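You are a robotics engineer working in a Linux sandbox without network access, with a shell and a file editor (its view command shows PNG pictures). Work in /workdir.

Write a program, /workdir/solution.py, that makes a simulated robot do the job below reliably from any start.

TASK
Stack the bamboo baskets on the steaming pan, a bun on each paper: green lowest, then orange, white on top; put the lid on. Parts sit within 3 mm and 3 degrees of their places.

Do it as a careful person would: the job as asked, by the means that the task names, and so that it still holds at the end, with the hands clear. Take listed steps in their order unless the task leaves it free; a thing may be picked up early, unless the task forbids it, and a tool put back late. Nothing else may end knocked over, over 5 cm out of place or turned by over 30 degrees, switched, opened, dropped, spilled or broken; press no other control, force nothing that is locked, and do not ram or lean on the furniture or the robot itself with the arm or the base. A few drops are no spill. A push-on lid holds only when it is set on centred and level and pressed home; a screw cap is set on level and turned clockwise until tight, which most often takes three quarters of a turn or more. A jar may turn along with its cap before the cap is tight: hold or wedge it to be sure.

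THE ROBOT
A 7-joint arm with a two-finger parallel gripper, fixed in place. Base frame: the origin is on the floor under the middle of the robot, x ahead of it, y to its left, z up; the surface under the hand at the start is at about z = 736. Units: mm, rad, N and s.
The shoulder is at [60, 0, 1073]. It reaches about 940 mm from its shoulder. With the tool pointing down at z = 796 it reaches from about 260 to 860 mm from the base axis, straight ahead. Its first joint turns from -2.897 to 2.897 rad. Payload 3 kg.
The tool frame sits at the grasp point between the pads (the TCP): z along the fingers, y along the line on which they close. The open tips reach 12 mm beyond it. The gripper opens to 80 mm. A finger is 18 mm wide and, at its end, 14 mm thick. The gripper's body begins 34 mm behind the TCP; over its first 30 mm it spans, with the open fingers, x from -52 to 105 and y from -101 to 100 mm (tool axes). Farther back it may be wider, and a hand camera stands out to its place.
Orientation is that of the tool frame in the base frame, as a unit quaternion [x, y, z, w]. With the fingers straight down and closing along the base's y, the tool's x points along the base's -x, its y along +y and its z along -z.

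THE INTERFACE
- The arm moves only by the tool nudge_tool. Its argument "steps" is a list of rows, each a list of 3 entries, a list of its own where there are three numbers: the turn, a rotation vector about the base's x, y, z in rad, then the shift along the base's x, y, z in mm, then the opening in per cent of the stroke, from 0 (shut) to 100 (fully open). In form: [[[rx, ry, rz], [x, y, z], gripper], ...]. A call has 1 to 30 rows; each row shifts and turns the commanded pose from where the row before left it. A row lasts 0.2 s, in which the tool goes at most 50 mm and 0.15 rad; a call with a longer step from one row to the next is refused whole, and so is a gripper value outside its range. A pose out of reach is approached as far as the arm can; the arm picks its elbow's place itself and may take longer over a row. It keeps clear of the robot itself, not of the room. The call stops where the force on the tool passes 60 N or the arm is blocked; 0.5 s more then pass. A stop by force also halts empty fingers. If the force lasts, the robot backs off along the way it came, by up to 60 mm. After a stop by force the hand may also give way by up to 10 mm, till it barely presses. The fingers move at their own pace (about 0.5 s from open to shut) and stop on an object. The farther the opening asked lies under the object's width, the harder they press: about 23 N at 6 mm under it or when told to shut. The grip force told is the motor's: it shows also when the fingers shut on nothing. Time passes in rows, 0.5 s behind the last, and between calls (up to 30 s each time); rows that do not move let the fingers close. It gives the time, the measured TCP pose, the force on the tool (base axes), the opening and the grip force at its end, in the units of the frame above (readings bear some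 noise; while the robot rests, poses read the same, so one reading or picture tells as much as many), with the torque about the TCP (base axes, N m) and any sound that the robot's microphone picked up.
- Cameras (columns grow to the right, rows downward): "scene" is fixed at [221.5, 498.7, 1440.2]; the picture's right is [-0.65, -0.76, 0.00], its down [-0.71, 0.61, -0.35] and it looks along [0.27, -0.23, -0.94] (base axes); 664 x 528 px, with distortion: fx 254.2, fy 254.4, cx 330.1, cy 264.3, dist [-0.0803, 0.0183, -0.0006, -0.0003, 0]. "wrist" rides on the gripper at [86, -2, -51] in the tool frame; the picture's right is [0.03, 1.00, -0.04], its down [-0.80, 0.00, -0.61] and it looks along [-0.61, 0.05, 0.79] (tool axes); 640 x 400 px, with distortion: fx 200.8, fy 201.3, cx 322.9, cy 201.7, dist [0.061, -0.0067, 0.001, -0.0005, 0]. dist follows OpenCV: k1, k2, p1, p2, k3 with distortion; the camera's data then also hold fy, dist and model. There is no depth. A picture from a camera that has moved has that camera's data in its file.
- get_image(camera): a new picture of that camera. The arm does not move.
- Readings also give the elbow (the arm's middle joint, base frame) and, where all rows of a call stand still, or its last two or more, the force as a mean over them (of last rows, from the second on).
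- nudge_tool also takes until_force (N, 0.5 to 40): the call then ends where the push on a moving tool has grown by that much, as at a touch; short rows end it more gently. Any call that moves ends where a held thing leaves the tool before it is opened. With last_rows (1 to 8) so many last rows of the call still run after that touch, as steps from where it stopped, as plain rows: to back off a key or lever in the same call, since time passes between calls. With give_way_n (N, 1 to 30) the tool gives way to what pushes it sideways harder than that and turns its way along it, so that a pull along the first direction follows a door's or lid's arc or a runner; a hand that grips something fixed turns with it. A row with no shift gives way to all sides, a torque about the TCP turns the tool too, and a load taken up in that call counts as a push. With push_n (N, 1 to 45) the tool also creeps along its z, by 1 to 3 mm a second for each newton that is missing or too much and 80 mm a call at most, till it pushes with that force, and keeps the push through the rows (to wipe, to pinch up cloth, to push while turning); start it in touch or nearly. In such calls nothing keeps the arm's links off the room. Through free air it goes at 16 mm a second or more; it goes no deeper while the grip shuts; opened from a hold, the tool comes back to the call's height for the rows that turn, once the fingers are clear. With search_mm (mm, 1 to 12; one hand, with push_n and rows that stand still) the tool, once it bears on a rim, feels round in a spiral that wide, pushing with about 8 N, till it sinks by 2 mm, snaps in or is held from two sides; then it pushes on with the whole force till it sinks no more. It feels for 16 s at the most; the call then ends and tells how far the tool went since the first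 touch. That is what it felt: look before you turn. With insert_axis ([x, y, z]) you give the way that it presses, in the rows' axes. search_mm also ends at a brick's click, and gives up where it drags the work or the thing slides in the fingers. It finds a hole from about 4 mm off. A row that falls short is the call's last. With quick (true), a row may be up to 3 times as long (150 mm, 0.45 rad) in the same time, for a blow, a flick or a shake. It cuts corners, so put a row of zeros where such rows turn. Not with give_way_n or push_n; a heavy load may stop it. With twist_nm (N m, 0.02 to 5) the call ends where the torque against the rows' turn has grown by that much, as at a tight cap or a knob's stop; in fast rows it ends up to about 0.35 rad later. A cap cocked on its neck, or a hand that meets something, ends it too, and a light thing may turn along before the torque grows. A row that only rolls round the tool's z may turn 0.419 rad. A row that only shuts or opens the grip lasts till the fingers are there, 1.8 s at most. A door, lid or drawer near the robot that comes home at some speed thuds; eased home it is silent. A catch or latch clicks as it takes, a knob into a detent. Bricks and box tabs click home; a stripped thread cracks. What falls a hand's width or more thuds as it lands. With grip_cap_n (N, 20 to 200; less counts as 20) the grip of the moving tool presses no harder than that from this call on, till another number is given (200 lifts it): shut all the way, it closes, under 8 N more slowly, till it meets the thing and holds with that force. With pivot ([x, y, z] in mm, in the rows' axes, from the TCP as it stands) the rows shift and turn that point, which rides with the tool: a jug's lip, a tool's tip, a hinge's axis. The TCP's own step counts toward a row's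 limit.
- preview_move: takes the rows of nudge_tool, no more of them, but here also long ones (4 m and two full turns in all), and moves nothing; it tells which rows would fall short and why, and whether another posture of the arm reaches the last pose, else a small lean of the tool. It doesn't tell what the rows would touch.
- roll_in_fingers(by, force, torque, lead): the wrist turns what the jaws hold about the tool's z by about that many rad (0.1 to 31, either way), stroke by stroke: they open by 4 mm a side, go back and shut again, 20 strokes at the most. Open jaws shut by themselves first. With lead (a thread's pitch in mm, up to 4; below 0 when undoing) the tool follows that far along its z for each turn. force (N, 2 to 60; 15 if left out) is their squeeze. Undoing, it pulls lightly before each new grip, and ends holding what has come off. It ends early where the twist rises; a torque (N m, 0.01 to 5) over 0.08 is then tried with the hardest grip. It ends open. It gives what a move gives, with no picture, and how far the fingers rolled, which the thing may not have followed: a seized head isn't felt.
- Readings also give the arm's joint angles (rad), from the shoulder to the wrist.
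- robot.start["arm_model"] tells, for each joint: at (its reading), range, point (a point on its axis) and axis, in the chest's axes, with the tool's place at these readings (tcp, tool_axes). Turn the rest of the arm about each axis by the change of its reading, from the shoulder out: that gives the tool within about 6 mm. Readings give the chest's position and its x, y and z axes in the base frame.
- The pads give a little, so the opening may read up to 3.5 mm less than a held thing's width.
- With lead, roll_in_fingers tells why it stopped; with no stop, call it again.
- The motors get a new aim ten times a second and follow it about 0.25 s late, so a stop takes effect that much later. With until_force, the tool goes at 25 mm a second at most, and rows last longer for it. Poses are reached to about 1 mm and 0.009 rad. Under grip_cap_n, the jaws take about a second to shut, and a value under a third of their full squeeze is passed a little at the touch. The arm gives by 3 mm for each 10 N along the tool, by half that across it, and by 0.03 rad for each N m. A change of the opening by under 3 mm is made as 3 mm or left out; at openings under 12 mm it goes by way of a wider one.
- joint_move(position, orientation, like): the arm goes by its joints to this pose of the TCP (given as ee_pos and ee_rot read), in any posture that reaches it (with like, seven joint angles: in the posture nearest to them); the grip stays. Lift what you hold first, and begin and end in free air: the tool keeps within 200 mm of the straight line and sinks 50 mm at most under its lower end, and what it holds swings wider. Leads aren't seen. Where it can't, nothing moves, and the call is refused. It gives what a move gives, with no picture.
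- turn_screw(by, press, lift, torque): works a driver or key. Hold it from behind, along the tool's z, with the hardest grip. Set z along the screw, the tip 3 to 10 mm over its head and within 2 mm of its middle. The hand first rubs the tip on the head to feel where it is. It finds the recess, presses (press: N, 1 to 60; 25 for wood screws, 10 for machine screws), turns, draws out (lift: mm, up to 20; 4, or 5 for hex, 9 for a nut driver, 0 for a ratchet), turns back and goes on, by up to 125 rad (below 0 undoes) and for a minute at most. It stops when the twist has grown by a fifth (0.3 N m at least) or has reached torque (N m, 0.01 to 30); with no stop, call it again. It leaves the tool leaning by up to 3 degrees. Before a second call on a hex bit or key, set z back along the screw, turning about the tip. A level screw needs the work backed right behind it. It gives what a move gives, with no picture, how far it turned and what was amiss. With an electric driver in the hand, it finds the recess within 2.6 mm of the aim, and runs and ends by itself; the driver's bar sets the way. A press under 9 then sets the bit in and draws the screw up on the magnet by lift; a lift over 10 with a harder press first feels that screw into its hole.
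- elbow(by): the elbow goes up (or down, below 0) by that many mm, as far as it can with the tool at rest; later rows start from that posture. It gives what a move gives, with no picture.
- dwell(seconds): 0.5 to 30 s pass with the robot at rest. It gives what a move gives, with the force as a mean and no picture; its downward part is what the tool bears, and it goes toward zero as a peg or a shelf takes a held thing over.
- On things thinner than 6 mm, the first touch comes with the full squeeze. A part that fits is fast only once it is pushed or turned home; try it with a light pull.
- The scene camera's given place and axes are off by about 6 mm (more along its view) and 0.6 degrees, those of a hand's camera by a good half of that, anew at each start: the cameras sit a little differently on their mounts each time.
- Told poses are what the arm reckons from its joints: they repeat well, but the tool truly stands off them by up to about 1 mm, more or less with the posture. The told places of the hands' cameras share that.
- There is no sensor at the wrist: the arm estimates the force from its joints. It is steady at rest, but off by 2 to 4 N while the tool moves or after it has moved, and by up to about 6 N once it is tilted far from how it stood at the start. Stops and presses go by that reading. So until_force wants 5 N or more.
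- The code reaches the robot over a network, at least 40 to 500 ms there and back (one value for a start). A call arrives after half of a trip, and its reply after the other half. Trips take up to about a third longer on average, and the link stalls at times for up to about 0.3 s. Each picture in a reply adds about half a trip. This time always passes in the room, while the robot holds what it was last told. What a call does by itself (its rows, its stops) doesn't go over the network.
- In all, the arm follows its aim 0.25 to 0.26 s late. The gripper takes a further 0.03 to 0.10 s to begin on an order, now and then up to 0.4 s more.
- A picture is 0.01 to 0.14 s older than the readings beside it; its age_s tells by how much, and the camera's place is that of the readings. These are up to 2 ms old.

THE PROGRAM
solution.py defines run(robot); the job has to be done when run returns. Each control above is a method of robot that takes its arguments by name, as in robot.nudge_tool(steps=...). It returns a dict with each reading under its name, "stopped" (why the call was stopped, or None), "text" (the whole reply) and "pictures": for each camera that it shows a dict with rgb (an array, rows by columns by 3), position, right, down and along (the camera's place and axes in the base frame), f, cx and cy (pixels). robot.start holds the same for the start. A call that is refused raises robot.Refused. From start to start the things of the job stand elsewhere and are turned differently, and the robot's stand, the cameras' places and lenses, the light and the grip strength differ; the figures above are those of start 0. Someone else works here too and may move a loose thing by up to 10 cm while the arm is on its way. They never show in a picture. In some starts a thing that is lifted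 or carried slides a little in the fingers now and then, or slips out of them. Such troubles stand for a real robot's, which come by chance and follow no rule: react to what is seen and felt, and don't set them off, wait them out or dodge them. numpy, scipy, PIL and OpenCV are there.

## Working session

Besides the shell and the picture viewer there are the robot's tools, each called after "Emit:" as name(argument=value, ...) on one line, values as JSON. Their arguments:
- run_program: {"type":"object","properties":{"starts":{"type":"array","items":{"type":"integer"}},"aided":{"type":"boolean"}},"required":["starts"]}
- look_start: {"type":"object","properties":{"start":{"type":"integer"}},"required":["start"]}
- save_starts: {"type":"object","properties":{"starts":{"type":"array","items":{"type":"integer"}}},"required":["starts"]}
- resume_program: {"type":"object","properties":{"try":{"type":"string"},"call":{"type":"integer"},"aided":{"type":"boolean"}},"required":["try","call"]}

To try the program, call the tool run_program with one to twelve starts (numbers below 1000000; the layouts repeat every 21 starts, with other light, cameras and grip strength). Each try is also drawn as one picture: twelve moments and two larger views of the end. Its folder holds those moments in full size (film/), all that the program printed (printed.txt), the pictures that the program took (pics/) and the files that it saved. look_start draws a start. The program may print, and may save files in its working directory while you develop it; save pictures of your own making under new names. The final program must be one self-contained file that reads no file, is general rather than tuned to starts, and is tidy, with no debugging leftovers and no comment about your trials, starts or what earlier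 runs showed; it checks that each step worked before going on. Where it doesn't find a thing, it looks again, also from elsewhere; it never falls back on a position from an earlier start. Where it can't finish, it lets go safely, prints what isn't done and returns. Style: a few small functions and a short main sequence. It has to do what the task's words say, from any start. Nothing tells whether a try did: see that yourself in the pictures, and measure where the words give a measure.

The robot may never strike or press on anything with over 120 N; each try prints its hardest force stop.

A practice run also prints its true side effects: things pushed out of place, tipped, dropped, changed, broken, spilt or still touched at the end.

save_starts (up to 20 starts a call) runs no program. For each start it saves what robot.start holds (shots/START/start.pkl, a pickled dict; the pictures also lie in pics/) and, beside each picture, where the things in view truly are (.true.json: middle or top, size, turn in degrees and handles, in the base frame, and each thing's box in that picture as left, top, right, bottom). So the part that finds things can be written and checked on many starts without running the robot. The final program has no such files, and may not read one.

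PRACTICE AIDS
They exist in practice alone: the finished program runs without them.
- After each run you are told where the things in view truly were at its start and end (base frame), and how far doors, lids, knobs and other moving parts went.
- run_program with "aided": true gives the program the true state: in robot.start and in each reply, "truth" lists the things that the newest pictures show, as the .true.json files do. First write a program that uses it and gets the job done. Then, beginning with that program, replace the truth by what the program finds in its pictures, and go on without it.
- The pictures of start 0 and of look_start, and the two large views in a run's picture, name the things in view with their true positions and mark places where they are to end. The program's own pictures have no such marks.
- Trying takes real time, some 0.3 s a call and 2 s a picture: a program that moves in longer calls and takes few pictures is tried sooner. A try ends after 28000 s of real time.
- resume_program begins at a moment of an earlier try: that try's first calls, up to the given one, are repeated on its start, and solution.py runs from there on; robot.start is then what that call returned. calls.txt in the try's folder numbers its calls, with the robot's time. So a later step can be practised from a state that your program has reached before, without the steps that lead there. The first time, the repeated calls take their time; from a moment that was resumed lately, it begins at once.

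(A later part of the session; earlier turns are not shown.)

Emit:
run_program(starts=[26,32,35,36,37,38], aided=true)

```text
start 26: the program ran to its end; ended at 793 s after 361 calls; force stops 0; side effects: none; picture: runs/020_start26/film.png
truly, at the start (base frame, mm): steaming pan middle [544.0, 393.0, 763.0], turned -15.0 degrees; small bamboo basket middle [288.0, 414.0, 756.0], turned 33.0 degrees; frozen green bun middle [686.0, 203.0, 751.0], turned 101.0 degrees; frozen green bun middle [697.0, 77.0, 751.0], turned -106.0 degrees; frozen green bun middle [635.0, 127.0, 751.0], turned -136.0 degrees; small bamboo basket middle [665.0, 606.0, 756.0], turned -148.0 degrees; frozen orange bun middle [591.0, 156.0, 751.0], turned -110.0 degrees; frozen orange bun middle [631.0, 198.0, 751.0], turned -162.0 degrees; frozen orange bun middle [715.0, 244.0, 751.0], turned 112.0 degrees; small bamboo basket middle [103.0, 592.0, 756.0], turned -35.0 degrees; frozen white bun middle [745.0, 206.0, 751.0], turned 102.0 degrees; frozen white bun middle [722.0, 143.0, 751.0], turned 85.0 degrees; frozen white bun middle [673.0, 270.0, 751.0], turned -17.0 degrees; woven basket lid middle [345.0, 696.0, 758.0], turned -24.0 degrees
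truly, at the end (base frame, mm): steaming pan middle [544.0, 393.0, 763.0], turned -15.0 degrees; small bamboo basket middle [543.0, 394.0, 853.0], turned 45.0 degrees; small bamboo basket middle [542.0, 394.0, 895.0], turned 164.0 degrees; small bamboo basket middle [543.0, 394.0, 811.0], turned -75.0 degrees; woven basket lid middle [543.0, 393.0, 939.0], turned -50.0 degrees
Trying again: the bun slipped out of the fingers.
The steamer is stacked, filled and covered.

start 32: the program ran to its end; ended at 868 s after 356 calls; force stops 0; side effects: none; picture: runs/020_start32/film.png
truly, at the start (base frame, mm): steaming pan middle [488.0, 411.0, 764.0], turned -37.0 degrees; small bamboo basket middle [395.0, 725.0, 757.0], turned -43.0 degrees; frozen green bun middle [671.0, 287.0, 752.0], turned 52.0 degrees; frozen green bun middle [706.0, 159.0, 752.0], turned -131.0 degrees; frozen green bun middle [759.0, 191.0, 752.0], turned -2.0 degrees; small bamboo basket middle [604.0, 593.0, 757.0], turned -44.0 degrees; frozen orange bun middle [642.0, 97.0, 752.0], turned 64.0 degrees; frozen orange bun middle [767.0, 137.0, 752.0], turned -57.0 degrees; frozen orange bun middle [734.0, 257.0, 752.0], turned -32.0 degrees; small bamboo basket middle [206.0, 636.0, 757.0], turned 27.0 degrees; frozen white bun middle [637.0, 185.0, 752.0], turned 12.0 degrees; frozen white bun middle [624.0, 236.0, 752.0], turned -164.0 degrees; frozen white bun middle [703.0, 210.0, 752.0], turned 112.0 degrees; woven basket lid middle [301.0, 492.0, 759.0], turned -75.0 degrees
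truly, at the end (base frame, mm): steaming pan middle [488.0, 411.0, 764.0], turned -37.0 degrees; small bamboo basket middle [488.0, 411.0, 852.0], turned -157.0 degrees; small bamboo basket middle [488.0, 411.0, 811.0], turned -37.0 degrees; frozen orange bun middle [501.0, 379.0, 855.0], turned 84.0 degrees; frozen orange bun middle [509.0, 438.0, 855.0], turned -20.0 degrees; small bamboo basket middle [206.0, 636.0, 757.0], turned 27.0 degrees; frozen white bun middle [637.0, 185.0, 752.0], turned 12.0 degrees; frozen white bun middle [624.0, 236.0, 752.0], turned -164.0 degrees; frozen white bun middle [703.0, 210.0, 752.0], turned 112.0 degrees; woven basket lid middle [301.0, 492.0, 759.0], turned -75.0 degrees
Trying again: the fingers missed the bun.
Trying again: the bun slipped out of the fingers.
Trying again: the bun slipped out of the fingers.
Stopped, as no orange bun was found. Not done: the orange buns, the basket for the white buns, the white buns, the lid.

start 35: the program ran to its end; ended at 790 s after 339 calls; force stops 0; side effects: none; picture: runs/020_start35/film.png
truly, at the start (base frame, mm): steaming pan middle [492.0, 454.0, 768.0], turned -49.0 degrees; small bamboo basket middle [145.0, 752.0, 761.0], turned -20.0 degrees; frozen green bun middle [727.0, 213.0, 756.0], turned -49.0 degrees; frozen green bun middle [715.0, 308.0, 756.0], turned -142.0 degrees; frozen green bun middle [588.0, 309.0, 756.0], turned 85.0 degrees; small bamboo basket middle [385.0, 826.0, 761.0], turned -128.0 degrees; frozen orange bun middle [678.0, 180.0, 756.0], turned -11.0 degrees; frozen orange bun middle [741.0, 266.0, 756.0], turned 128.0 degrees; frozen orange bun middle [627.0, 356.0, 756.0], turned 72.0 degrees; small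 bamboo basket middle [568.0, 639.0, 761.0], turned -179.0 degrees; frozen white bun middle [626.0, 207.0, 756.0], turned -126.0 degrees; frozen white bun middle [667.0, 239.0, 756.0], turned 41.0 degrees; frozen white bun middle [544.0, 252.0, 756.0], turned -169.0 degrees; woven basket lid middle [221.0, 489.0, 764.0], turned -40.0 degrees; soup bun tray middle [661.0, 268.0, 743.0], turned -38.0 degrees
truly, at the end (base frame, mm): steaming pan middle [493.0, 454.0, 768.0], turned -49.0 degrees; small bamboo basket middle [493.0, 452.0, 817.0], turned -49.0 degrees; small bamboo basket middle [494.0, 450.0, 859.0], turned -169.0 degrees; small bamboo basket middle [495.0, 449.0, 901.0], turned 65.0 degrees; frozen white bun middle [626.0, 207.0, 756.0], turned -126.0 degrees; frozen white bun middle [667.0, 239.0, 756.0], turned 40.0 degrees; frozen white bun middle [532.0, 254.0, 755.0], turned 91.0 degrees; woven basket lid middle [221.0, 489.0, 764.0], turned -40.0 degrees; soup bun tray middle [661.0, 268.0, 743.0], turned -38.0 degrees; steamer leaflet middle [855.0, 483.0, 872.0], turned -41.0 degrees
Trying again: the basket slipped out of the fingers.
Trying again: the bun slipped out of the fingers.
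Trying again: the arm was stopped: stopped in row 19: the arm was blocked (forearm on something outside); the commanded pose is now the measured one.
Trying again: the bun met something above its paper.
Trying again: the bun met something above its paper.
Trying again: the bun met something above its paper.
Trying again: the bun met something above its paper.
Trying again: the bun met something above its paper.
Trying again: the bun met something above its paper.
Trying again: the bun met something above its paper.
Trying again: the bun met something above its paper.
Trying again: the bun met something above its paper.
Trying again: the bun met something above its paper.
Trying again: the bun met something above its paper.
Trying again: the bun met something above its paper.
Trying again: the bun met something above its paper.
Trying again: the bun met something above its paper.
Stopped, as too many tries failed. Not done: the white buns, the lid.

start 36: the program ran to its end; ended at 910 s after 350 calls; force stops 0; side effects: none; picture: runs/020_start36/film.png
truly, at the start (base frame, mm): steaming pan middle [517.0, 380.0, 774.0], turned -28.0 degrees; small bamboo basket middle [356.0, 546.0, 768.0], turned -37.0 degrees; frozen green bun middle [730.0, 205.0, 762.0], turned -112.0 degrees; frozen green bun middle [772.0, 276.0, 762.0], turned 109.0 degrees; frozen green bun middle [691.0, 165.0, 762.0], turned 139.0 degrees; small bamboo basket middle [458.0, 754.0, 768.0], turned -92.0 degrees; frozen orange bun middle [713.0, 277.0, 762.0], turned 146.0 degrees; frozen orange bun middle [639.0, 223.0, 762.0], turned 96.0 degrees; frozen orange bun middle [830.0, 199.0, 762.0], turned -37.0 degrees; small bamboo basket middle [113.0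, 570.0, 768.0], turned -46.0 degrees; frozen white bun middle [787.0, 148.0, 762.0], turned 85.0 degrees; frozen white bun middle [745.0, 92.0, 762.0], turned 13.0 degrees; frozen white bun middle [818.0, 250.0, 762.0], turned 82.0 degrees; woven basket lid middle [658.0, 564.0, 770.0], turned -27.0 degrees
truly, at the end (base frame, mm): steaming pan middle [517.0, 380.0, 774.0], turned -28.0 degrees; small bamboo basket middle [517.0, 381.0, 908.0], turned -27.0 degrees; small bamboo basket middle [517.0, 382.0, 865.0], turned -29.0 degrees; small bamboo basket middle [518.0, 382.0, 823.0], turned -149.0 degrees; woven basket lid middle [517.0, 380.0, 952.0], turned -94.0 degrees
Trying again: the fingers missed the bun.
Trying again: the basket slipped out of the fingers.
Trying again: the bun slipped out of the fingers.
The steamer is stacked, filled and covered.

start 37: the program ran to its end; ended at 1237 s after 442 calls; force stops 0; side effects: none; picture: runs/020_start37/film.png
truly, at the start (base frame, mm): steaming pan middle [503.0, 331.0, 779.0], turned -71.0 degrees; small bamboo basket middle [404.0, 525.0, 772.0], turned -61.0 degrees; frozen green bun middle [809.0, 151.0, 766.0], turned 141.0 degrees; frozen green bun middle [752.0, 216.0, 766.0], turned -98.0 degrees; frozen green bun middle [720.0, 122.0, 766.0], turned 136.0 degrees; small bamboo basket middle [514.0, 735.0, 772.0], turned 155.0 degrees; frozen orange bun middle [621.0, 159.0, 766.0], turned -27.0 degrees; frozen orange bun middle [667.0, 110.0, 766.0], turned 71.0 degrees; frozen orange bun middle [752.0, 47.0, 766.0], turned -70.0 degrees; small bamboo basket middle [609.0, 569.0, 772.0], turned 92.0 degrees; frozen white bun middle [692.0, 189.0, 766.0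], turned -40.0 degrees; frozen white bun middle [812.0, 88.0, 766.0], turned -147.0 degrees; frozen white bun middle [675.0, 19.0, 766.0], turned 20.0 degrees; woven basket lid middle [224.0, 700.0, 774.0], turned -64.0 degrees; soup bun tray middle [737.0, 116.0, 752.0], turned -67.0 degrees
truly, at the end (base frame, mm): steaming pan middle [503.0, 331.0, 779.0], turned -71.0 degrees; small bamboo basket middle [503.0, 332.0, 830.0], turned -72.0 degrees; small bamboo basket middle [504.0, 332.0, 874.0], turned 169.0 degrees; frozen orange bun middle [476.0, 355.0, 877.0], turned 43.0 degrees; frozen orange bun middle [537.0, 344.0, 877.0], turned -39.0 degrees; frozen orange bun middle [497.0, 296.0, 877.0], turned 10.0 degrees; small bamboo basket middle [620.0, 321.0, 822.0], turned 78.0 degrees; frozen white bun middle [692.0, 189.0, 766.0], turned -40.0 degrees; frozen white bun middle [812.0, 88.0, 766.0], turned -147.0 degrees; frozen white bun middle [675.0, 19.0, 766.0], turned 20.0 degrees; woven basket lid middle [224.0, 700.0, 774.0], turned -64.0 degrees
Trying again: the bun is not where it was.
Trying again: the bun slipped out of the fingers.
Trying again: the basket slipped out of the fingers.
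Stopped, as no basket was found. Not done: the basket for the white buns, the white buns, the lid.

start 38: the program ran to its end; ended at 635 s after 239 calls; force stops 0; side effects: none; picture: runs/020_start38/film.png
truly, at the start (base frame, mm): steaming pan middle [533.0, -349.0, 761.0], turned -138.0 degrees; small bamboo basket middle [645.0, -172.0, 755.0], turned -112.0 degrees; frozen green bun middle [435.0, -578.0, 749.0], turned -34.0 degrees; frozen green bun middle [497.0, -611.0, 749.0], turned 18.0 degrees; frozen green bun middle [452.0, -669.0, 749.0], turned 15.0 degrees; small bamboo basket middle [858.0, -260.0, 755.0], turned -114.0 degrees; frozen orange bun middle [408.0, -699.0, 749.0], turned -93.0 degrees; frozen orange bun middle [331.0, -655.0, 749.0], turned 140.0 degrees; frozen orange bun middle [361.0, -517.0, 749.0], turned -135.0 degrees; small bamboo basket middle [649.0, 72.0, 755.0], turned -45.0 degrees; frozen white bun middle [272.0, -627.0, 749.0], turned -29.0 degrees; frozen white bun middle [388.0, -628.0, 749.0], turned -35.0 degrees; frozen white bun middle [347.0, -579.0, 749.0], turned -48.0 degrees; woven basket lid middle [756.0, -410.0, 757.0], turned -141.0 degrees
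truly, at the end (base frame, mm): steaming pan middle [472.0, -287.0, 761.0], turned -138.0 degrees; small bamboo basket middle [555.0, -96.0, 755.0], turned 154.0 degrees; frozen green bun middle [484.0, -254.0, 812.0], turned -154.0 degrees; frozen green bun middle [474.0, -283.0, 811.0], turned 19.0 degrees; frozen green bun middle [438.0, -293.0, 812.0], turned 39.0 degrees; small bamboo basket middle [858.0, -260.0, 755.0], turned -114.0 degrees; frozen orange bun middle [408.0, -699.0, 749.0], turned -93.0 degrees; frozen orange bun middle [331.0, -655.0, 749.0], turned 140.0 degrees; frozen orange bun middle [361.0, -517.0, 749.0], turned -135.0 degrees; small bamboo basket middle [472.0, -286.0, 809.0], turned -138.0 degrees; frozen white bun middle [272.0, -627.0, 749.0], turned -29.0 degrees; frozen white bun middle [388.0, -628.0, 749.0], turned -35.0 degrees; frozen white bun middle [347.0, -579.0, 749.0], turned -48.0 degrees; woven basket lid middle [756.0, -410.0, 757.0], turned -141.0 degrees
Trying again: the basket slipped out of the fingers.
Trying again: the basket slipped out of the fingers.
Trying again: the basket is not where it was.
Trying again: the bun slipped out of the fingers.
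Stopped, as no green bun was found. Not done: the green buns, the basket for the orange buns, the orange buns, the basket for the white buns, the white buns, the lid.
```

```bash
cd /workdir && cat > dev/dr.sh <<'E'
for d in runs/$1*; do echo $d; grep "DROP\|^examine\|STUCK\|find_fallen\|Error" $d/trace.txt | sed 's/ FROM.* sup \([0-9.]*\).*/ from \1/; s/  */ /g; s/^find_fallen ([0-9.]*s) [a-z]* \[.*\] sup/ff sup/; s/^examine ([0-9.]*s)/ex/' | cut -c1-130 | tr '\n' '|' | sed 's/DROP/\n D/g'; echo; done
E
sh dev/dr.sh 020
```

```text
runs/020_start26

 D bun 4| #90 t189 try_filling/find/find_fallen/look/travel/swing n8 [575.2 322.8 992.8] miss [-0.2 0. -0.3] 0.006 F [-1.2 -1.7 0.4] w 40.0| #91 PIC 32 try_filling/find/find_fallen/look| #92 t194 try_filling/find/find_fallen/sweep/look/travel/swing n15 [763.1 -4.3 997. ] miss [-0.1 -0.3 -0.8] 0.007 F [ 0.6 -1.3 0.6| #93 PIC 33 try_filling/find/find_fallen/sweep/look| #94 t198 try_filling/find/find_fallen/look_closely/look/travel/swing n10 [602.5 97.8 863.3] miss [-0.1 0.8 1. ] 0.003 F [ 0.4 -1.| #95 PIC 34 try_filling/find/find_fallen/look_closely/look| #96 t202 try_filling/find/find_fallen/examine/look/travel/swing n5 [602.9 97.4 817.1] miss [ 0. -1.1 -0.4] 0.005 F [ 1.2 -1.3 -0.| #97 PIC 35 try_filling/find/find_fallen/examine/look| #98 t206 try_filling/find/find_fallen/examine/look/travel/swing n19 [587.2 42.3 835.3] miss [-0.4 0.9 0.4] 0.006 F [ 1.1 -0.2 0.2| #99 PIC 36 try_filling/find/find_fallen/examine/look| #100 t211 try_filling/find/find_fallen/examine/look/travel/swing n20 [594.6 43.9 835.2] miss [ 1. -0.3 0.3] 0.007 F [0.8 0.6 1.8]| #101 PIC 37 try_filling/find/find_fallen/examine/look| #102 t216 try_filling/find/find_fallen/examine/look/travel/swing n20 [594.7 37.1 834.8] miss [ 0.8 -0.5 -0.1] 0.006 F [ 1.3 -0.6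 | #103 PIC 38 try_filling/find/find_fallen/examine/look|ex greenbun [590.7 29.5 757.1] sup 0.88 tilt 133.4 err [0.3 0.8 1.1] ttilt 141 from 0.81|ff sup 0.88 tilt 133.4 err [0.3 0.8 1.1] ttilt 141| #118 t269 try_filling/find/find_fallen/look/travel/swing n20 [ 54. 608.7 993.2] miss [-0. 0.1 0.1] 0.007 F [ 0.5 -1.4 1.4] w 38.6| #119 PIC 40 try_filling/find/find_fallen/look| #120 t273 try_filling/find/find_fallen/look_closely/look/travel/swing n7 [ 13.3 614.9 862.4] miss [ 0. -0.4 0.1] 0.003 F [-0.3 -0| #121 PIC 41 try_filling/find/find_fallen/look_closely/look|ff sup 1.12 tilt 0.0 err [-0.8 -0.4 -0.1] ttilt 0|
runs/020_start32

 D bun 11| #154 t318 try_filling/find/find_fallen/look/travel/swing n6 [506.2 414.4 994.6] miss [-0.5 0.4 0.4] 0.004 F [-0.9 0.8 -2.2] w 40.| #155 PIC 53 try_filling/find/find_fallen/look| #156 t324 try_filling/find/find_fallen/sweep/look/travel/swing n15 [751.8 126.8 999. ] miss [ 0.2 -0.7 0.1] 0.004 F [ 0.8 1.1 -1.| #157 PIC 54 try_filling/find/find_fallen/sweep/look| #158 t328 try_filling/find/find_fallen/sweep/look/travel/swing n14 [606.2 443.7 999.1] miss [0.4 0.2 0.2] 0.005 F [ 0.6 -0.9 -2.1| #159 PIC 55 try_filling/find/find_fallen/sweep/look| #160 t333 try_filling/find/find_fallen/sweep/look/travel/swing n14 [326.2 650.9 999.4] miss [-0.2 0.1 0.5] 0.008 F [ 1. -0.9 0.1]| #161 PIC 56 try_filling/find/find_fallen/sweep/look| #162 t338 try_filling/find/find_fallen/sweep/look/travel/swing n13 [-18.1 698.7 998.3] miss [ 0.2 -0.2 -0.6] 0.007 F [ 0. 0.2 -1.| #163 PIC 57 try_filling/find/find_fallen/sweep/look| #164 t346 try_filling/find/find_fallen/sweep/look/travel/swing n30 [744. 162.8 998. ] miss [-0.3 0.9 -0.7] 0.012 F [ 0.2 -1.8 -0.| #165 t349 try_filling/find/find_fallen/sweep/look/travel/swing n13 [ 728.3 -219.7 998.4] miss [ 0.6 -1. 0.2] 0.009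 F [-0.1 0. -0.| #166 PIC 58 try_filling/find/find_fallen/sweep/look| #167 t354 try_filling/find/find_fallen/sweep/look/travel/swing n16 [485. 82.8 998.5] miss [-0.3 -0. -0.4] 0.007 F [-1. 2. -0.7] w| #168 PIC 59 try_filling/find/find_fallen/sweep/look| #169 t359 try_filling/find/find_fallen/sweep/look/travel/swing n13 [393.6 276.8 998. ] miss [ 0.1 0.2 -0.9] 0.004 F [-1.2 1.6 -2.| #170 PIC 60 try_filling/find/find_fallen/sweep/look| #171 t364 try_filling/find/find_fallen/look_closely/look/travel/swing n14 [269.8 489.7 862.7] miss [ 0.3 -0. -0.3] 0.007 F [ 0.3 | #172 PIC 61 try_filling/find/find_fallen/look_closely/look| #173 t367 try_filling/find/find_fallen/examine/look/travel/swing n5 [268.3 491.2 817.7] miss [-0. 0.3 0.3] 0.006 F [-1.5 -0.8 -1.| #174 PIC 62 try_filling/find/find_fallen/examine/look| #175 t372 try_filling/find/find_fallen/examine/look/travel/swing n19 [307.5 446.5 866.6] miss [-0. -0.1 -0.6] 0.005 F [ 0.2 -1.7 | #176 PIC 63 try_filling/find/find_fallen/examine/look| #177 t377 try_filling/find/find_fallen/examine/look/travel/swing n20 [309.3 453.1 867.9] miss [ 0.8 -0. 0.7] 0.004 F [-0.6 -1.7 -| #178 PIC 64 try_filling/find/find_fallen/examine/look| #179 t381 try_filling/find/find_fallen/examine/look/travel/swing n20 [314.8 449.8 835.2] miss [ 0.6 0. -0.6] 0.004 F [ 0. -0.7 -0| #180 PIC 65 try_filling/find/find_fallen/examine/look|ex orangebun [306.2 441.8 744.7] sup 0.49 tilt 51.4 err [-138.9 28.7 -60.4] ttilt 0 from 0.66| #181 t388 try_filling/find/find_fallen/sweep/look/travel/swing n24 [219.9 403. 999.1] miss [-0.2 0.4 0.2] 0.009 F [-1. -1.5 -2.1]| #182 PIC 66 try_filling/find/find_fallen/sweep/look| #183 t393 try_filling/find/find_fallen/sweep/look/travel/swing n13 [ 7.5 429.8 998.7] miss [ 0. -0.3 -0.2] 0.008 F [-0.2 0.1 0.6]| #184 PIC 67 try_filling/find/find_fallen/sweep/look|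 #185 t401 try_filling/find/find_fallen/sweep/look/travel/swing n30 [480.7 104. 998.9] miss [0.1 0. 0.1] 0.006 F [ 0.3 -0.7 -2. ] | #186 t405 try_filling/find/find_fallen/sweep/look/travel/swing n13 [ 472. -131.4 998.7] miss [-1.1 -0.2 -0.3] 0.008 F [ 0.8 0.1 -| #187 PIC 68 try_filling/find/find_fallen/sweep/look|find_fallen (18.8s) None|
 D bun 12| #214 t470 try_filling/find/find_fallen/look/travel/swing n8 [593.5 425.5 994.2] miss [ 0.1 -0.3 0. ] 0.006 F [ 1.3 0.5 -3.2] w 40| #215 PIC 76 try_filling/find/find_fallen/look| #216 t474 try_filling/find/find_fallen/look_closely/look/travel/swing n9 [721. 395.8 886.3] miss [-0.2 0.4 -0.4] 0.003 F [ 0.6 0.| #217 PIC 77 try_filling/find/find_fallen/look_closely/look|ff sup 1.05 tilt 0.0 err [-0.5 0.3 -0.4] ttilt 0| #282 t680 try_filling/find/find_fallen/look/travel/swing n30 [463.9 455.6 993.6] miss [-0.4 -0.4 -0.6] 0.007 F [ 0.1 -0.5 -3.2] w| #283 PIC 104 try_filling/find/find_fallen/look| #284 t684 try_filling/find/find_fallen/look_closely/look/travel/swing n10 [306.5 513.6 862.5] miss [ 0.3 -0.2 -0.5] 0.002 F [ 1.2| #285 PIC 105 try_filling/find/find_fallen/look_closely/look| #286 t687 try_filling/find/find_fallen/examine/look/travel/swing n5 [305.3 514.9 817.5] miss [ 0.2 -0. 0.1] 0.002 F [-0.1 1. -2.2| #287 PIC 106 try_filling/find/find_fallen/examine/look| #288 t692 try_filling/find/find_fallen/examine/look/travel/swing n19 [343.2 469.6 902.4] miss [0.5 0.3 0.2] 0.005 F [ 0.1 0.1 -0.| #289 PIC 107 try_filling/find/find_fallen/examine/look| #290 t697 try_filling/find/find_fallen/examine/look/travel/swing n20 [342.4 476.6 889.8] miss [-1.6 0.8 0. ] 0.005 F [ 1.3 -0.9 0| #291 PIC 108 try_filling/find/find_fallen/examine/look| #292 t701 try_filling/find/find_fallen/examine/look/travel/swing n20 [349.6 471.5 835.7] miss [ 0.1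 -0.7 -0.1] 0.005 F [ 0.2 1.6 | #293 PIC 109 try_filling/find/find_fallen/examine/look|ex orangebun [356.7 467. 759.9] sup 0.54 tilt 130.7 err [-108.6 57.4 -63.4] ttilt 0 from 0.62| #294 t708 try_filling/find/find_fallen/look_closely/look/travel/swing n23 [285.3 489.2 863.1] miss [-0.9 0.3 0.1] 0.006 F [ 1.2 0| #295 PIC 110 try_filling/find/find_fallen/look_closely/look| #296 t712 try_filling/find/find_fallen/examine/look/travel/swing n5 [285.5 490. 817. ] miss [ 0.4 -0. -0.4] 0.004 F [ 0.7 0.5 -2.| #297 PIC 111 try_filling/find/find_fallen/examine/look| #298 t716 try_filling/find/find_fallen/examine/look/travel/swing n19 [323.3 444.6 875.2] miss [ 0.2 -0.1 0.4] 0.003 F [ 0.5 -0.2 | #299 PIC 112 try_filling/find/find_fallen/examine/look| #300 t721 try_filling/find/find_fallen/examine/look/travel/swing n20 [324.8 451.2 879.8] miss [ 0.6 0. -0.6] 0.009 F [-1.8 -2.3 0| #301 PIC 113 try_filling/find/find_fallen/examine/look| #302 t726 try_filling/find/find_fallen/examine/look/travel/swing n20 [329.6 447.9 835.5] miss [-0.2 0.2 -0.3] 0.009 F [0.9 0.2 0.| #303 PIC 114 try_filling/find/find_fallen/examine/look|ex orangebun [323.6 457.6 751.5] sup 0.55 tilt 89.8 err [-123.3 31.7 -62.4] ttilt 0 from 0.60| #304 t734 try_filling/find/find_fallen/sweep/look/travel/swing n30 [735.8 194.2 999.4] miss [ 0. -0.4 0.5] 0.005 F [-1.2 -1.2 -1.| #305 PIC 115 try_filling/find/find_fallen/sweep/look| #306 t739 try_filling/find/find_fallen/sweep/look/travel/swing n14 [559.4 494.7 999.7] miss [-0.4 -0.1 0.8] 0.005 F [-2. -1.7 -1.| #307 PIC 116 try_filling/find/find_fallen/sweep/look| #308 t744 try_filling/find/find_fallen/sweep/look/travel/swing n13 [261.3 674.1 998. ] miss [-0.1 0.3 -0.9] 0.006 F [-0.9 -1.6 -1| #309 PIC 117 try_filling/find/find_fallen/sweep/look| #310 t749 try_filling/find/find_fallen/sweep/look/travel/swing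 n13 [-85.7 687.7 999.1] miss [ 0.6 -0.2 0.2] 0.005 F [-1.4 -0.8 -0| #311 PIC 118 try_filling/find/find_fallen/sweep/look| #312 t756 try_filling/find/find_fallen/sweep/look/travel/swing n30 [725.3 228.4 998.9] miss [ 0.1 0.4 -0. ] 0.006 F [-0.3 1. 0.5]| #313 t760 try_filling/find/find_fallen/sweep/look/travel/swing n13 [ 745.7 -153.5 999.1] miss [-0.8 -0.7 0.3] 0.004 F [-2.3 -1.3 | #314 PIC 119 try_filling/find/find_fallen/sweep/look| #315 t765 try_filling/find/find_fallen/sweep/look/travel/swing n16 [476. 124.2 999.2] miss [0.8 0.1 0.3] 0.007 F [ 1.7 -0.5 -1. ]| #316 PIC 120 try_filling/find/find_fallen/sweep/look| #317 t770 try_filling/find/find_fallen/sweep/look/travel/swing n14 [364.6 307.5 999.5] miss [-0.2 -0.4 0.6] 0.006 F [-0.3 -0.5 -2| #318 PIC 121 try_filling/find/find_fallen/sweep/look| #319 t775 try_filling/find/find_fallen/look_closely/look/travel/swing n12 [288. 495.4 862.4] miss [-0.2 0.7 -0.6] 0.006 F [-1.3 -| #320 PIC 122 try_filling/find/find_fallen/look_closely/look| #321 t778 try_filling/find/find_fallen/examine/look/travel/swing n5 [287.3 495.4 817.5] miss [ 0.2 -0.5 0.1] 0.005 F [ 0.2 -1. -1| #322 PIC 123 try_filling/find/find_fallen/examine/look| #323 t783 try_filling/find/find_fallen/examine/look/travel/swing n19 [324.9 450.7 874.7] miss [-0.2 0.1 -0.1] 0.005 F [-1.8 0.3 -| #324 PIC 124 try_filling/find/find_fallen/examine/look| #325 t787 try_filling/find/find_fallen/examine/look/travel/swing n20 [327.1 457.4 884.6] miss [0.8 0.3 0.2] 0.005 F [-2.1 -2.8 -0| #326 PIC 125 try_filling/find/find_fallen/examine/look| #327 t792 try_filling/find/find_fallen/examine/look/travel/swing n20 [332.2 454.1 836.2] miss [0.3 0.5 0.4] 0.005 F [-2.6 1.4 0.3| #328 PIC 126 try_filling/find/find_fallen/examine/look|ex orangebun [334.8 442.1 760.4] sup 0.50 tilt 131.7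 err [-127.9 35.3 -63.1] ttilt 0 from 0.66| #329 t799 try_filling/find/find_fallen/look_closely/look/travel/swing n23 [254.1 483.5 862.2] miss [-0.5 0.6 -0.8] 0.004 F [ 0.8 | #330 PIC 127 try_filling/find/find_fallen/look_closely/look| #331 t803 try_filling/find/find_fallen/examine/look/travel/swing n5 [254.2 483.8 817.1] miss [ 0.7 -0.2 -0.3] 0.006 F [-1.4 -0.3 | #332 PIC 128 try_filling/find/find_fallen/examine/look| #333 t807 try_filling/find/find_fallen/examine/look/travel/swing n19 [293.5 441. 861.4] miss [-0. 0.5 -0.2] 0.003 F [-0.1 -0.2 -0| #334 PIC 129 try_filling/find/find_fallen/examine/look| #335 t812 try_filling/find/find_fallen/examine/look/travel/swing n20 [295.3 447.3 867.2] miss [ 0.9 0.3 -0. ] 0.006 F [-1.2 -2.1 | #336 PIC 130 try_filling/find/find_fallen/examine/look| #337 t817 try_filling/find/find_fallen/examine/look/travel/swing n20 [299.4 443.8 836.2] miss [-0.7 -0. 0.4] 0.009 F [-1.2 -0.1 0| #338 PIC 131 try_filling/find/find_fallen/examine/look|ex orangebun [302.4 428.6 755.1] sup 0.53 tilt 90.2 err [-158.4 26.9 -59. ] ttilt 0 from 0.67| #339 t824 try_filling/find/find_fallen/look_closely/look/travel/swing n23 [201.5 514.9 862.7] miss [ 0.6 0.2 -0.3] 0.006 F [0.3 1| #340 PIC 132 try_filling/find/find_fallen/look_closely/look| #341 t827 try_filling/find/find_fallen/examine/look/travel/swing n5 [199.6 515.5 816.9] miss [-0. -0.1 -0.5] 0.005 F [ 1.1 -1.9 -| #342 PIC 133 try_filling/find/find_fallen/examine/look| #343 t832 try_filling/find/find_fallen/examine/look/travel/swing n19 [244.8 477.5 835.9] miss [0.3 0.4 0.1] 0.004 F [-1.5 0.5 0.2| #344 PIC 134 try_filling/find/find_fallen/examine/look| #345 t836 try_filling/find/find_fallen/examine/look/travel/swing n20 [244.6 483.7 836. ] miss [ 0. -0. 0.2] 0.005 F [-1.7 -1.6 -1| #346 PIC 135 try_filling/find/find_fallen/examine/look|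 #347 t842 try_filling/find/find_fallen/examine/look/travel/swing n20 [251.6 482. 836.6] miss [0.9 0.8 0.8] 0.004 F [-0.6 0. -1.4]| #348 PIC 136 try_filling/find/find_fallen/examine/look|ex orangebun [248.4 494. 738.4] sup 0.49 tilt 52.0 err [-207.6 67.8 -66.8] ttilt 0 from 0.61| #349 t848 try_filling/find/find_fallen/sweep/look/travel/swing n23 [180.1 416.1 998.4] miss [ 0.2 -0.3 -0.5] 0.003 F [-0.4 2.1 -2| #350 PIC 137 try_filling/find/find_fallen/sweep/look| #351 t853 try_filling/find/find_fallen/sweep/look/travel/swing n14 [-34.9 422.9 998.2] miss [-0.5 0. -0.7] 0.006 F [-0.9 -1.4 -0.| #352 PIC 138 try_filling/find/find_fallen/sweep/look| #353 t862 try_filling/find/find_fallen/sweep/look/travel/swing n30 [463.1 159.2 998.6] miss [ 0.1 0. -0.1] 0.006 F [-0.3 1.3 -1.7| #354 t865 try_filling/find/find_fallen/sweep/look/travel/swing n14 [483.3 -90.2 998. ] miss [-0.6 -0.1 -0.8] 0.010 F [ 0.2 0.3 -2| #355 PIC 139 try_filling/find/find_fallen/sweep/look|find_fallen (34.3s) None|STUCK no orange bun was found|
runs/020_start35

 D basket 3| #119 t250 try_stacking/find/find_fallen/look/travel/swing n10 [426.2 663.3 998.4] miss [ 0.6 -0.1 0.4] 0.004 F [-1.7 0.2 0.1] w 4| #120 PIC 41 try_stacking/find/find_fallen/look| #121 t256 try_stacking/find/find_fallen/examine/look/travel/swing n8 [338.9 709.6 938.7] miss [-0.1 0.5 0.4] 0.004 F [-2. -0.5 0.| #122 PIC 42 try_stacking/find/find_fallen/examine/look| #123 t260 try_stacking/find/find_fallen/examine/look/travel/swing n19 [371.3 643.9 937.1] miss [-0.4 -0.4 0.4] 0.003 F [-0.4 0.6 | #124 PIC 43 try_stacking/find/find_fallen/examine/look| #125 t265 try_stacking/find/find_fallen/examine/look/travel/swing n20 [452.9 730.1 937. ] miss [0.1 0.2 0.3] 0.008 F [-2.1 1.7 0.| #126 PIC 44 try_stacking/find/find_fallen/examine/look| #127 t270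 try_stacking/find/find_fallen/examine/look/travel/swing n21 [362.5 769.8 936.7] miss [-0.2 -0.1 0. ] 0.002 F [-1.6 0. 0| #128 PIC 45 try_stacking/find/find_fallen/examine/look|ex basket [423.8 781.9 736.9] sup 0.96 tilt 0.3 err [-0.3 -0.2 -0.2] ttilt 0 from 0.99|ff sup 0.96 tilt 0.3 err [-0.3 -0.2 -0.2] ttilt 0|
 D bun 10| #237 t522 try_filling/find/find_fallen/look/travel/swing n6 [487. 440.1 997.7] miss [-0.2 -0. -0.3] 0.004 F [-2.1 1.1 -0.6] w 40.| #238 PIC 77 try_filling/find/find_fallen/look| #239 t526 try_filling/find/find_fallen/look_closely/look/travel/swing n7 [519.8 389.3 958.1] miss [ 0.4 -0.1 0.6] 0.006 F [-2.3 0| #240 PIC 78 try_filling/find/find_fallen/look_closely/look| #241 t530 try_filling/find/find_fallen/examine/look/travel/swing n7 [519. 390.4 957.2] miss [ 0.1 -0.5 -0.3] 0.004 F [-0.9 -0.8 1| #242 PIC 79 try_filling/find/find_fallen/examine/look| #243 t535 try_filling/find/find_fallen/examine/look/travel/swing n19 [534.8 335.2 957.1] miss [-0. 1.2 -0.2] 0.007 F [0.6 2.6 1. | #244 PIC 80 try_filling/find/find_fallen/examine/look| #245 t539 try_filling/find/find_fallen/examine/look/travel/swing n20 [538. 338.1 952.5] miss [-0.6 -1.3 0.6] 0.009 F [-1.8 0.8 -0| #246 PIC 81 try_filling/find/find_fallen/examine/look| #247 t544 try_filling/find/find_fallen/examine/look/travel/swing n20 [541.7 335.6 957.1] miss [-0.5 1.7 -0.2] 0.007 F [-2. 0.4 2.| #248 PIC 82 try_filling/find/find_fallen/examine/look|ex whitebun [533.2 330.8 759.5] sup 0.96 tilt 130.6 err [-0.6 0.2 -2. ] ttilt 126 from 0.69|ff sup 0.96 tilt 130.6 err [-0.6 0.2 -2. ] ttilt 126|STUCK too many tries failed|
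< truncated lines 12-19 >
...9] miss [-0.5 -0.2 -0. ] 0.004 F [-0.9 -0.9| #248 PIC 96 try_stacking/find/find_fallen/examine/look| #249 t664 try_stacking/find/find_fallen/examine/look/travel/swing n19 [785.7 -20.7 957.5] miss [ 0.1 -0.7 0.2] 0.008 F [-0.3 0.1 | #250 PIC 97 try_stacking/find/find_fallen/examine/look| #251 t669 try_stacking/find/find_fallen/examine/look/travel/swing n19 [748. -54.9 957.3] miss [-0. 0. -0.] 0.004 F [ 0.2 -0.9 1.1| #252 PIC 98 try_stacking/find/find_fallen/examine/look| #253 t674 try_stacking/find/find_fallen/examine/look/travel/swing n21 [751.3 44.6 957. ] miss [-0.1 0.8 -0.3] 0.009 F [ 0. -1.1 0| #254 PIC 99 try_stacking/find/find_fallen/examine/look|ex basket [759. -9. 796.3] sup 0.04 tilt 46.9 err [ 158.4 -316.9 -8.6] ttilt 90 from 0.52|find_fallen (52.1s) None| #374 t1026 try_stacking/find/find_fallen/look/travel/swing n30 [ 484.7 379.2 1007.1] miss [ 0.2 0.6 -0.3] 0.004 F [ 2.7 -1.7 1.1]| #375 PIC 141 try_stacking/find/find_fallen/look| #376 t1036 try_stacking/find/find_fallen/examine/look/travel/swing n17 [198.6 709.1 983.3] miss [-0.6 -0.3 -0.3] 0.006 F [ 0.8 0.| #377 PIC 142 try_stacking/find/find_fallen/examine/look| #378 t1041 try_stacking/find/find_fallen/examine/look/travel/swing n19 [264.2 693.4 982.4] miss [ 0.5 -0.3 0.4] 0.006 F [ 0.2 -0.| #379 PIC 143 try_stacking/find/find_fallen/examine/look| #380 t1046 try_stacking/find/find_fallen/examine/look/travel/swing n19 [284.2 635. 982.1] miss [0.2 0. 0.1] 0.004 F [0.1 1.5 0.7]| #381 PIC 144 try_stacking/find/find_fallen/examine/look| #382 t1051 try_stacking/find/find_fallen/examine/look/travel/swing n21 [189.1 663.2 981.9] miss [-0.3 -0.2 -0.1] 0.004 F [-0.9 -2| #383 PIC 145 try_stacking/find/find_fallen/examine/look|ex basket [240.1 700.8 756.7] sup 0.26 tilt 24.7 err [-272.9 365.6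 -50.5] ttilt 0 from 0.92| #384 t1061 try_stacking/find/find_fallen/sweep/look/travel/swing n30 [ 734.3 188.6 1007.8] miss [-0.6 0.5 -1.5] 0.006 F [ 0.7 -0.| #385 t1063 try_stacking/find/find_fallen/sweep/look/travel/swing n5 [ 754.2 110.8 1010.3] miss [ 0.3 0.1 -0.3] 0.004 F [-1.4 0.6 | #386 PIC 146 try_stacking/find/find_fallen/sweep/look| #387 t1071 try_stacking/find/find_fallen/sweep/look/travel/swing n13 [ 616.3 429.6 1013. ] miss [-0.4 -0.1 0.8] 0.003 F [-1.2 -1.| #388 PIC 147 try_stacking/find/find_fallen/sweep/look| #389 t1080 try_stacking/find/find_fallen/examine/look/travel/swing n12 [359.4 404.1 974.9] miss [ 0.1 -0.1 -0.3] 0.007 F [-0.3 -0| #390 PIC 148 try_stacking/find/find_fallen/examine/look| #391 t1085 try_stacking/find/find_fallen/examine/look/travel/swing n19 [438.2 390.6 973.2] miss [ 0.2 -0.1 -0.4] 0.010 F [-0.2 -2| #392 PIC 149 try_stacking/find/find_fallen/examine/look| #393 t1090 try_stacking/find/find_fallen/examine/look/travel/swing n19 [400.5 299.5 973. ] miss [-0.1 0.2 -0.6] 0.011 F [0.1 0.8 | #394 PIC 150 try_stacking/find/find_fallen/examine/look| #395 t1096 try_stacking/find/find_fallen/examine/look/travel/swing n22 [329.7 367.2 973.3] miss [ 0.2 -0.7 -0.3] 0.009 F [ 0.3 0.| #396 PIC 151 try_stacking/find/find_fallen/examine/look|ex basket [403.1 367.1 777.8] sup 0.05 tilt 31.6 err [-109.2 25.8 -30.8] ttilt 0 from 0.52| #397 t1105 try_stacking/find/find_fallen/sweep/look/travel/swing n25 [ 342.6 644.2 1012.8] miss [0.1 0.2 0.6] 0.007 F [-0.5 -1. 0| #398 PIC 152 try_stacking/find/find_fallen/sweep/look| #399 t1109 try_stacking/find/find_fallen/examine/look/travel/swing n9 [187.3 729.4 957.4] miss [-0.2 -0.2 -0.2] 0.005 F [ 0.9 -1.| #400 PIC 153 try_stacking/find/find_fallen/examine/look| #401 t1114 try_stacking/find/find_fallen/examine/look/travel/swing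 n19 [249. 702. 956.4] miss [0.5 0.9 0.5] 0.005 F [-0.4 -0.6 1.| #402 PIC 154 try_stacking/find/find_fallen/examine/look| #403 t1119 try_stacking/find/find_fallen/examine/look/travel/swing n19 [274.5 656.8 956. ] miss [ 0.6 -0.3 0.1] 0.002 F [-1.6 -0.| #404 PIC 155 try_stacking/find/find_fallen/examine/look| #405 t1124 try_stacking/find/find_fallen/examine/look/travel/swing n21 [178.1 683.3 956.1] miss [-0.6 -0.1 0.2] 0.007 F [ 0.7 1.1| #406 PIC 156 try_stacking/find/find_fallen/examine/look|ex basket [224.8 700.3 720.5] sup 0.62 tilt 0.5 err [-278.4 368.2 -84.4] ttilt 0 from 0.52| #407 t1133 try_stacking/find/find_fallen/sweep/look/travel/swing n24 [ -0.8 700.2 1013.1] miss [ 0. -0.4 0.9] 0.007 F [ 0.1 -0.6 | #408 PIC 157 try_stacking/find/find_fallen/sweep/look| #409 t1142 try_stacking/find/find_fallen/sweep/look/travel/swing n30 [ 743.1 170.6 1012.7] miss [0.6 1.6 0.3] 0.008 F [ 0. -2.3 1| #410 t1145 try_stacking/find/find_fallen/sweep/look/travel/swing n14 [ 722.8 -235.3 1012.6] miss [-0.2 -0.6 0.2] 0.007 F [-0.4 -0| #411 PIC 158 try_stacking/find/find_fallen/sweep/look| #412 t1151 try_stacking/find/find_fallen/sweep/look/travel/swing n16 [ 487.2 72.2 1013. ] miss [-0. -0. 0.8] 0.002 F [-0.3 -1.1 -| #413 PIC 159 try_stacking/find/find_fallen/sweep/look| #414 t1156 try_stacking/find/find_fallen/sweep/look/travel/swing n14 [ 400.1 267.8 1011.9] miss [-0.2 -0.4 -0.3] 0.005 F [ 1.2 -0| #415 PIC 160 try_stacking/find/find_fallen/sweep/look| #416 t1164 try_stacking/find/find_fallen/sweep/look/travel/swing n14 [ 230.5 398.1 1011.9] miss [ 0.4 -0.4 -0.3] 0.003 F [1.4 0.5| #417 PIC 161 try_stacking/find/find_fallen/sweep/look| #418 t1169 try_stacking/find/find_fallen/examine/look/travel/swing n13 [175. 704.7 960.6] miss [ 0.2 0.6 -0.6] 0.004 F [ 1.8 -1.1| #419 PIC 162 try_stacking/find/find_fallen/examine/look|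 #420 t1172 try_stacking/find/find_fallen/examine/look/travel/swing n11 [ 148.3 542.9 1166.9] miss [-0.3 0.1 0.2] 0.008 F [ 0.3 -1| #423 t1183 try_stacking/find/find_fallen/examine/look/travel/swing n22 [243.6 704.7 958.2] miss [ 0.2 0.4 -1.4] 0.005 F [-0.1 -0.| #424 PIC 163 try_stacking/find/find_fallen/examine/look| #425 t1188 try_stacking/find/find_fallen/examine/look/travel/swing n19 [262.8 632.4 959.7] miss [ 0.9 -0. 0.1] 0.008 F [-1.6 0.2 | #426 PIC 164 try_stacking/find/find_fallen/examine/look| #427 t1193 try_stacking/find/find_fallen/examine/look/travel/swing n21 [166.2 657.4 959.3] miss [-0.3 -0.5 -0.3] 0.005 F [ 1.1 -0| #428 PIC 165 try_stacking/find/find_fallen/examine/look|ex basket [224.6 700.4 720.9] sup 0.61 tilt 0.9 err [-278.7 368.2 -84. ] ttilt 0 from 0.53| #429 t1202 try_stacking/find/find_fallen/sweep/look/travel/swing n25 [ 18.6 431.9 1012.3] miss [0.4 0.6 0.1] 0.004 F [-0.2 -0.5 0| #430 PIC 166 try_stacking/find/find_fallen/sweep/look| #431 t1206 try_stacking/find/find_fallen/examine/look/travel/swing n13 [176.2 708.2 958.5] miss [-0.3 -0.1 0.6] 0.001 F [ 1.4 -1.| #432 PIC 167 try_stacking/find/find_fallen/examine/look| #433 t1211 try_stacking/find/find_fallen/examine/look/travel/swing n19 [243.9 704.1 956.4] miss [-0.1 -0.2 0.2] 0.004 F [-1.9 -1.| #434 PIC 168 try_stacking/find/find_fallen/examine/look| #435 t1216 try_stacking/find/find_fallen/examine/look/travel/swing n19 [263.3 637. 956.7] miss [-0.2 0.5 0.5] 0.005 F [-1.4 -2.5 | #436 PIC 169 try_stacking/find/find_fallen/examine/look| #437 t1222 try_stacking/find/find_fallen/examine/look/travel/swing n21 [167.9 662.3 956.8] miss [-0.2 0.3 0.6] 0.004 F [ 2. -0.3 | #438 PIC 170 try_stacking/find/find_fallen/examine/look|ex basket [224.7 700.6 720.8] sup 0.60 tilt 0.8 err [-278.6 368.4 -84.1] ttilt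 0 from 0.59| #439 t1231 try_stacking/find/find_fallen/sweep/look/travel/swing n30 [555.9 88.7 997.3] miss [0.9 0. 1.3] 0.003 F [ 0.3 0.2 -1. ]| #440 t1235 try_stacking/find/find_fallen/sweep/look/travel/swing n14 [ 469.6 -141.2 1014.2] miss [-0.9 0.2 0.7] 0.004 F [ 0.2 -1.| #441 PIC 171 try_stacking/find/find_fallen/sweep/look|find_fallen (37.1s) None|STUCK no basket was found|
runs/020_start38

 D basket 6| #46 t92 try_stacking/find/find_fallen/look/travel/swing n11 [ 666.8 -120.2 990.3] miss [ 0. 0.2 -0.3] 0.004 F [ 0.5 -0.1 -0.2] w | #47 PIC 20 try_stacking/find/find_fallen/look| #48 t98 try_stacking/find/find_fallen/examine/look/travel/swing n5 [ 679.6 -147.2 930.7] miss [ 0.4 -0.2 -0. ] 0.005 F [ 0.3 -0.5| #49 PIC 21 try_stacking/find/find_fallen/examine/look| #50 t102 try_stacking/find/find_fallen/examine/look/travel/swing n19 [ 699.6 -224.4 929.4] miss [ 0.2 -0.1 0.3] 0.008 F [ 0.9 0.6| #51 PIC 22 try_stacking/find/find_fallen/examine/look| #52 t107 try_stacking/find/find_fallen/examine/look/travel/swing n19 [ 600.8 -228.1 928.8] miss [ 0.1 -0.1 -0.3] 0.004 F [2.4 0.7| #53 PIC 23 try_stacking/find/find_fallen/examine/look| #54 t112 try_stacking/find/find_fallen/examine/look/travel/swing n21 [ 633.2 -134.8 929.6] miss [-0.6 0.1 0.5] 0.005 F [-0.8 -0.4| #55 PIC 24 try_stacking/find/find_fallen/examine/look|ex basket [ 649.5 -193. 730.3] sup 0.92 tilt 0.1 err [-0.6 -0.9 -1.1] ttilt 0 from 0.91|ff sup 0.92 tilt 0.1 err [-0.6 -0.9 -1.1] ttilt 0|
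 D basket 6| #65 t139 try_stacking/find/find_fallen/look/travel/swing n8 [ 717.4 -390. 990.7] miss [ 0.1 -0.4 0.1] 0.001 F [-0.8 1.8 -2.1] w 4| #66 PIC 27 try_stacking/find/find_fallen/look| #67 t158 try_stacking/find/find_fallen/examine/look/travel/swing n15 [679.2 -7. 938.3] miss [-0.5 0.3 0. ] 0.004 F [ 0.7 -2.5 -0.| #68 PIC 28 try_stacking/find/find_fallen/examine/look| #69 t162 try_stacking/find/find_fallen/examine/look/travel/swing n19 [716.9 -78. 936.4] miss [ 0.7 0.4 -0.3] 0.006 F [ 1.5 -0.2 -| #70 PIC 29 try_stacking/find/find_fallen/examine/look| #71 t167 try_stacking/find/find_fallen/examine/look/travel/swing n19 [ 620.6 -103.5 935.8] miss [-0.1 -0. -0.9] 0.002 F [ 1.1 1.3| #72 PIC 30 try_stacking/find/find_fallen/examine/look| #73 t172 try_stacking/find/find_fallen/examine/look/travel/swing n22 [632.3 -5.8 936.3] miss [-0.4 -0.4 -0.4] 0.004 F [-0.6 -1.7 | #74 PIC 31 try_stacking/find/find_fallen/examine/look|ex basket [654.5 -48.1 730.2] sup 0.94 tilt 0.1 err [-0.5 -1.1 -1.3] ttilt 0 from 0.69|ff sup 0.94 tilt 0.1 err [-0.5 -1.1 -1.3] ttilt 0|
 D bun 17| #129 t307 try_filling/find/find_fallen/look/travel/swing n6 [ 478.2 -262.7 990.1] miss [-0.4 0.1 -0.5] 0.006 F [ 0.8 -0.8 0.4] w | #130 PIC 49 try_filling/find/find_fallen/look| #131 t313 try_filling/find/find_fallen/sweep/look/travel/swing n17 [ 350.9 -640.8 995.9] miss [ 0.2 -0.4 0.6] 0.008 F [ 0.1 -0.7 | #132 PIC 50 try_filling/find/find_fallen/sweep/look| #133 t317 try_filling/find/find_fallen/sweep/look/travel/swing n13 [ 621.8 -422.4 994.8] miss [-0.3 0.2 -0.5] 0.010 F [ 0.6 -0.6 | #134 PIC 51 try_filling/find/find_fallen/sweep/look| #135 t322 try_filling/find/find_fallen/sweep/look/travel/swing n13 [ 755.7 -101.3 996. ] miss [-0.2 0.1 0.7] 0.007 F [ 0.5 -0.4 1| #136 PIC 52 try_filling/find/find_fallen/sweep/look|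 #137 t327 try_filling/find/find_fallen/sweep/look/travel/swing n13 [719.7 244.6 994.3] miss [ 0.4 -0. -1. ] 0.006 F [-0.1 0.6 0.5| #138 PIC 53 try_filling/find/find_fallen/sweep/look| #139 t336 try_filling/find/find_fallen/sweep/look/travel/swing n30 [ 382.4 -625.7 994.8] miss [ 0.1 -0.6 -0.3] 0.008 F [1. 0.6 0.| #140 t339 try_filling/find/find_fallen/sweep/look/travel/swing n13 [ 7.4 -701.8 994.4] miss [-0.8 0.1 -0.7] 0.005 F [ 2.2 -0.1 0.| #141 PIC 54 try_filling/find/find_fallen/sweep/look| #142 t344 try_filling/find/find_fallen/sweep/look/travel/swing n16 [ 243.1 -392.4 995.9] miss [0.1 0.3 0.6] 0.004 F [1.1 0.6 1.1]| #143 PIC 55 try_filling/find/find_fallen/sweep/look| #144 t349 try_filling/find/find_fallen/sweep/look/travel/swing n13 [ 409. -256.8 995. ] miss [ 0.1 0.1 -0.3] 0.006 F [-1. -1.1 -0| #145 PIC 56 try_filling/find/find_fallen/sweep/look| #146 t354 try_filling/find/find_fallen/sweep/look/travel/swing n13 [489.3 -58.1 994.7] miss [-0.1 0.1 -0.6] 0.003 F [ 0.8 -0.9 0.| #147 PIC 57 try_filling/find/find_fallen/sweep/look| #148 t359 try_filling/find/find_fallen/sweep/look/travel/swing n13 [464.8 155.2 995.5] miss [0.1 0.4 0.2] 0.003 F [ 0.9 -1.6 1. ]| #149 PIC 58 try_filling/find/find_fallen/sweep/look| #150 t367 try_filling/find/find_fallen/sweep/look/travel/swing n30 [ 276. -376.1 996.1] miss [ 0. -0.4 0.7] 0.009 F [ 0.8 -0.4 -0| #151 t371 try_filling/find/find_fallen/sweep/look/travel/swing n14 [ 32.7 -432.9 996.1] miss [ 0.3 -0.1 0. ] 0.004 F [2.2 0.3 0.4| #152 PIC 59 try_filling/find/find_fallen/sweep/look|find_fallen (16.6s) None| #215 t567 try_filling/find/find_fallen/look/travel/swing n30 [ 510.6 -255.7 990.3] miss [-0.3 0.1 -0.3] 0.001 F [ 0. -2.5 0.8] w | #216 PIC 84 try_filling/find/find_fallen/look| #217 t572 try_filling/find/find_fallen/sweep/look/travel/swing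 n16 [ 382.1 -626. 995.6] miss [ 0.2 -0.7 0.3] 0.005 F [ 0.6 1.2 -0| #218 PIC 85 try_filling/find/find_fallen/sweep/look| #219 t577 try_filling/find/find_fallen/sweep/look/travel/swing n14 [ 642.1 -394. 995.9] miss [-0.1 0.4 0.6] 0.005 F [-0.4 -1.1 -0| #220 PIC 86 try_filling/find/find_fallen/sweep/look| #221 t582 try_filling/find/find_fallen/sweep/look/travel/swing n13 [760.6 -66.8 994.9] miss [ 0.6 0.2 -0.4] 0.001 F [ 0.4 -1. 0.2| #222 PIC 87 try_filling/find/find_fallen/sweep/look| #223 t587 try_filling/find/find_fallen/sweep/look/travel/swing n13 [706.1 277.1 994.9] miss [-0.4 0.3 -0.4] 0.006 F [-1.1 -0.5 0.| #224 PIC 88 try_filling/find/find_fallen/sweep/look| #225 t596 try_filling/find/find_fallen/sweep/look/travel/swing n30 [ 433.4 -595.8 995. ] miss [-0.7 -0.4 -0.2] 0.004 F [-0.6 -0.1| #226 t599 try_filling/find/find_fallen/sweep/look/travel/swing n14 [ 42.5 -703.4 995. ] miss [ 0.5 0. -0.1] 0.004 F [ 1.5 0.6 -0.| #227 PIC 89 try_filling/find/find_fallen/sweep/look| #228 t605 try_filling/find/find_fallen/sweep/look/travel/swing n16 [ 262.6 -383.1 994.4] miss [ 0.4 0.1 -0.9] 0.007 F [0.2 0.4 0.| #229 PIC 90 try_filling/find/find_fallen/sweep/look| #230 t610 try_filling/find/find_fallen/sweep/look/travel/swing n13 [ 421.5 -239.9 995.5] miss [ 0.3 -0.5 0.2] 0.006 F [-1.3 -0.8 | #231 PIC 91 try_filling/find/find_fallen/sweep/look| #232 t615 try_filling/find/find_fallen/sweep/look/travel/swing n14 [491.3 -36.8 995.7] miss [-0.4 0.1 0.4] 0.005 F [ 1.5 -0.9 0.7| #233 PIC 92 try_filling/find/find_fallen/sweep/look| #234 t620 try_filling/find/find_fallen/sweep/look/travel/swing n13 [457.1 174.3 995.5] miss [ 0.5 -0.3 0.2] 0.006 F [ 0.2 -0.5 -1| #235 PIC 93 try_filling/find/find_fallen/sweep/look| #236 t628 try_filling/find/find_fallen/sweep/look/travel/swing n30 [ 280.8 -372.4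 995.7] miss [-0.2 0.4 0.3] 0.005 F [ 1.2 0.4 -0| #237 t631 try_filling/find/find_fallen/sweep/look/travel/swing n13 [ 53.4 -433.5 995.4] miss [-0.1 -0.7 -0.3] 0.009 F [3.3 1.4 0.| #238 PIC 94 try_filling/find/find_fallen/sweep/look|find_fallen (17.1s) None|STUCK no green bun was found|
```

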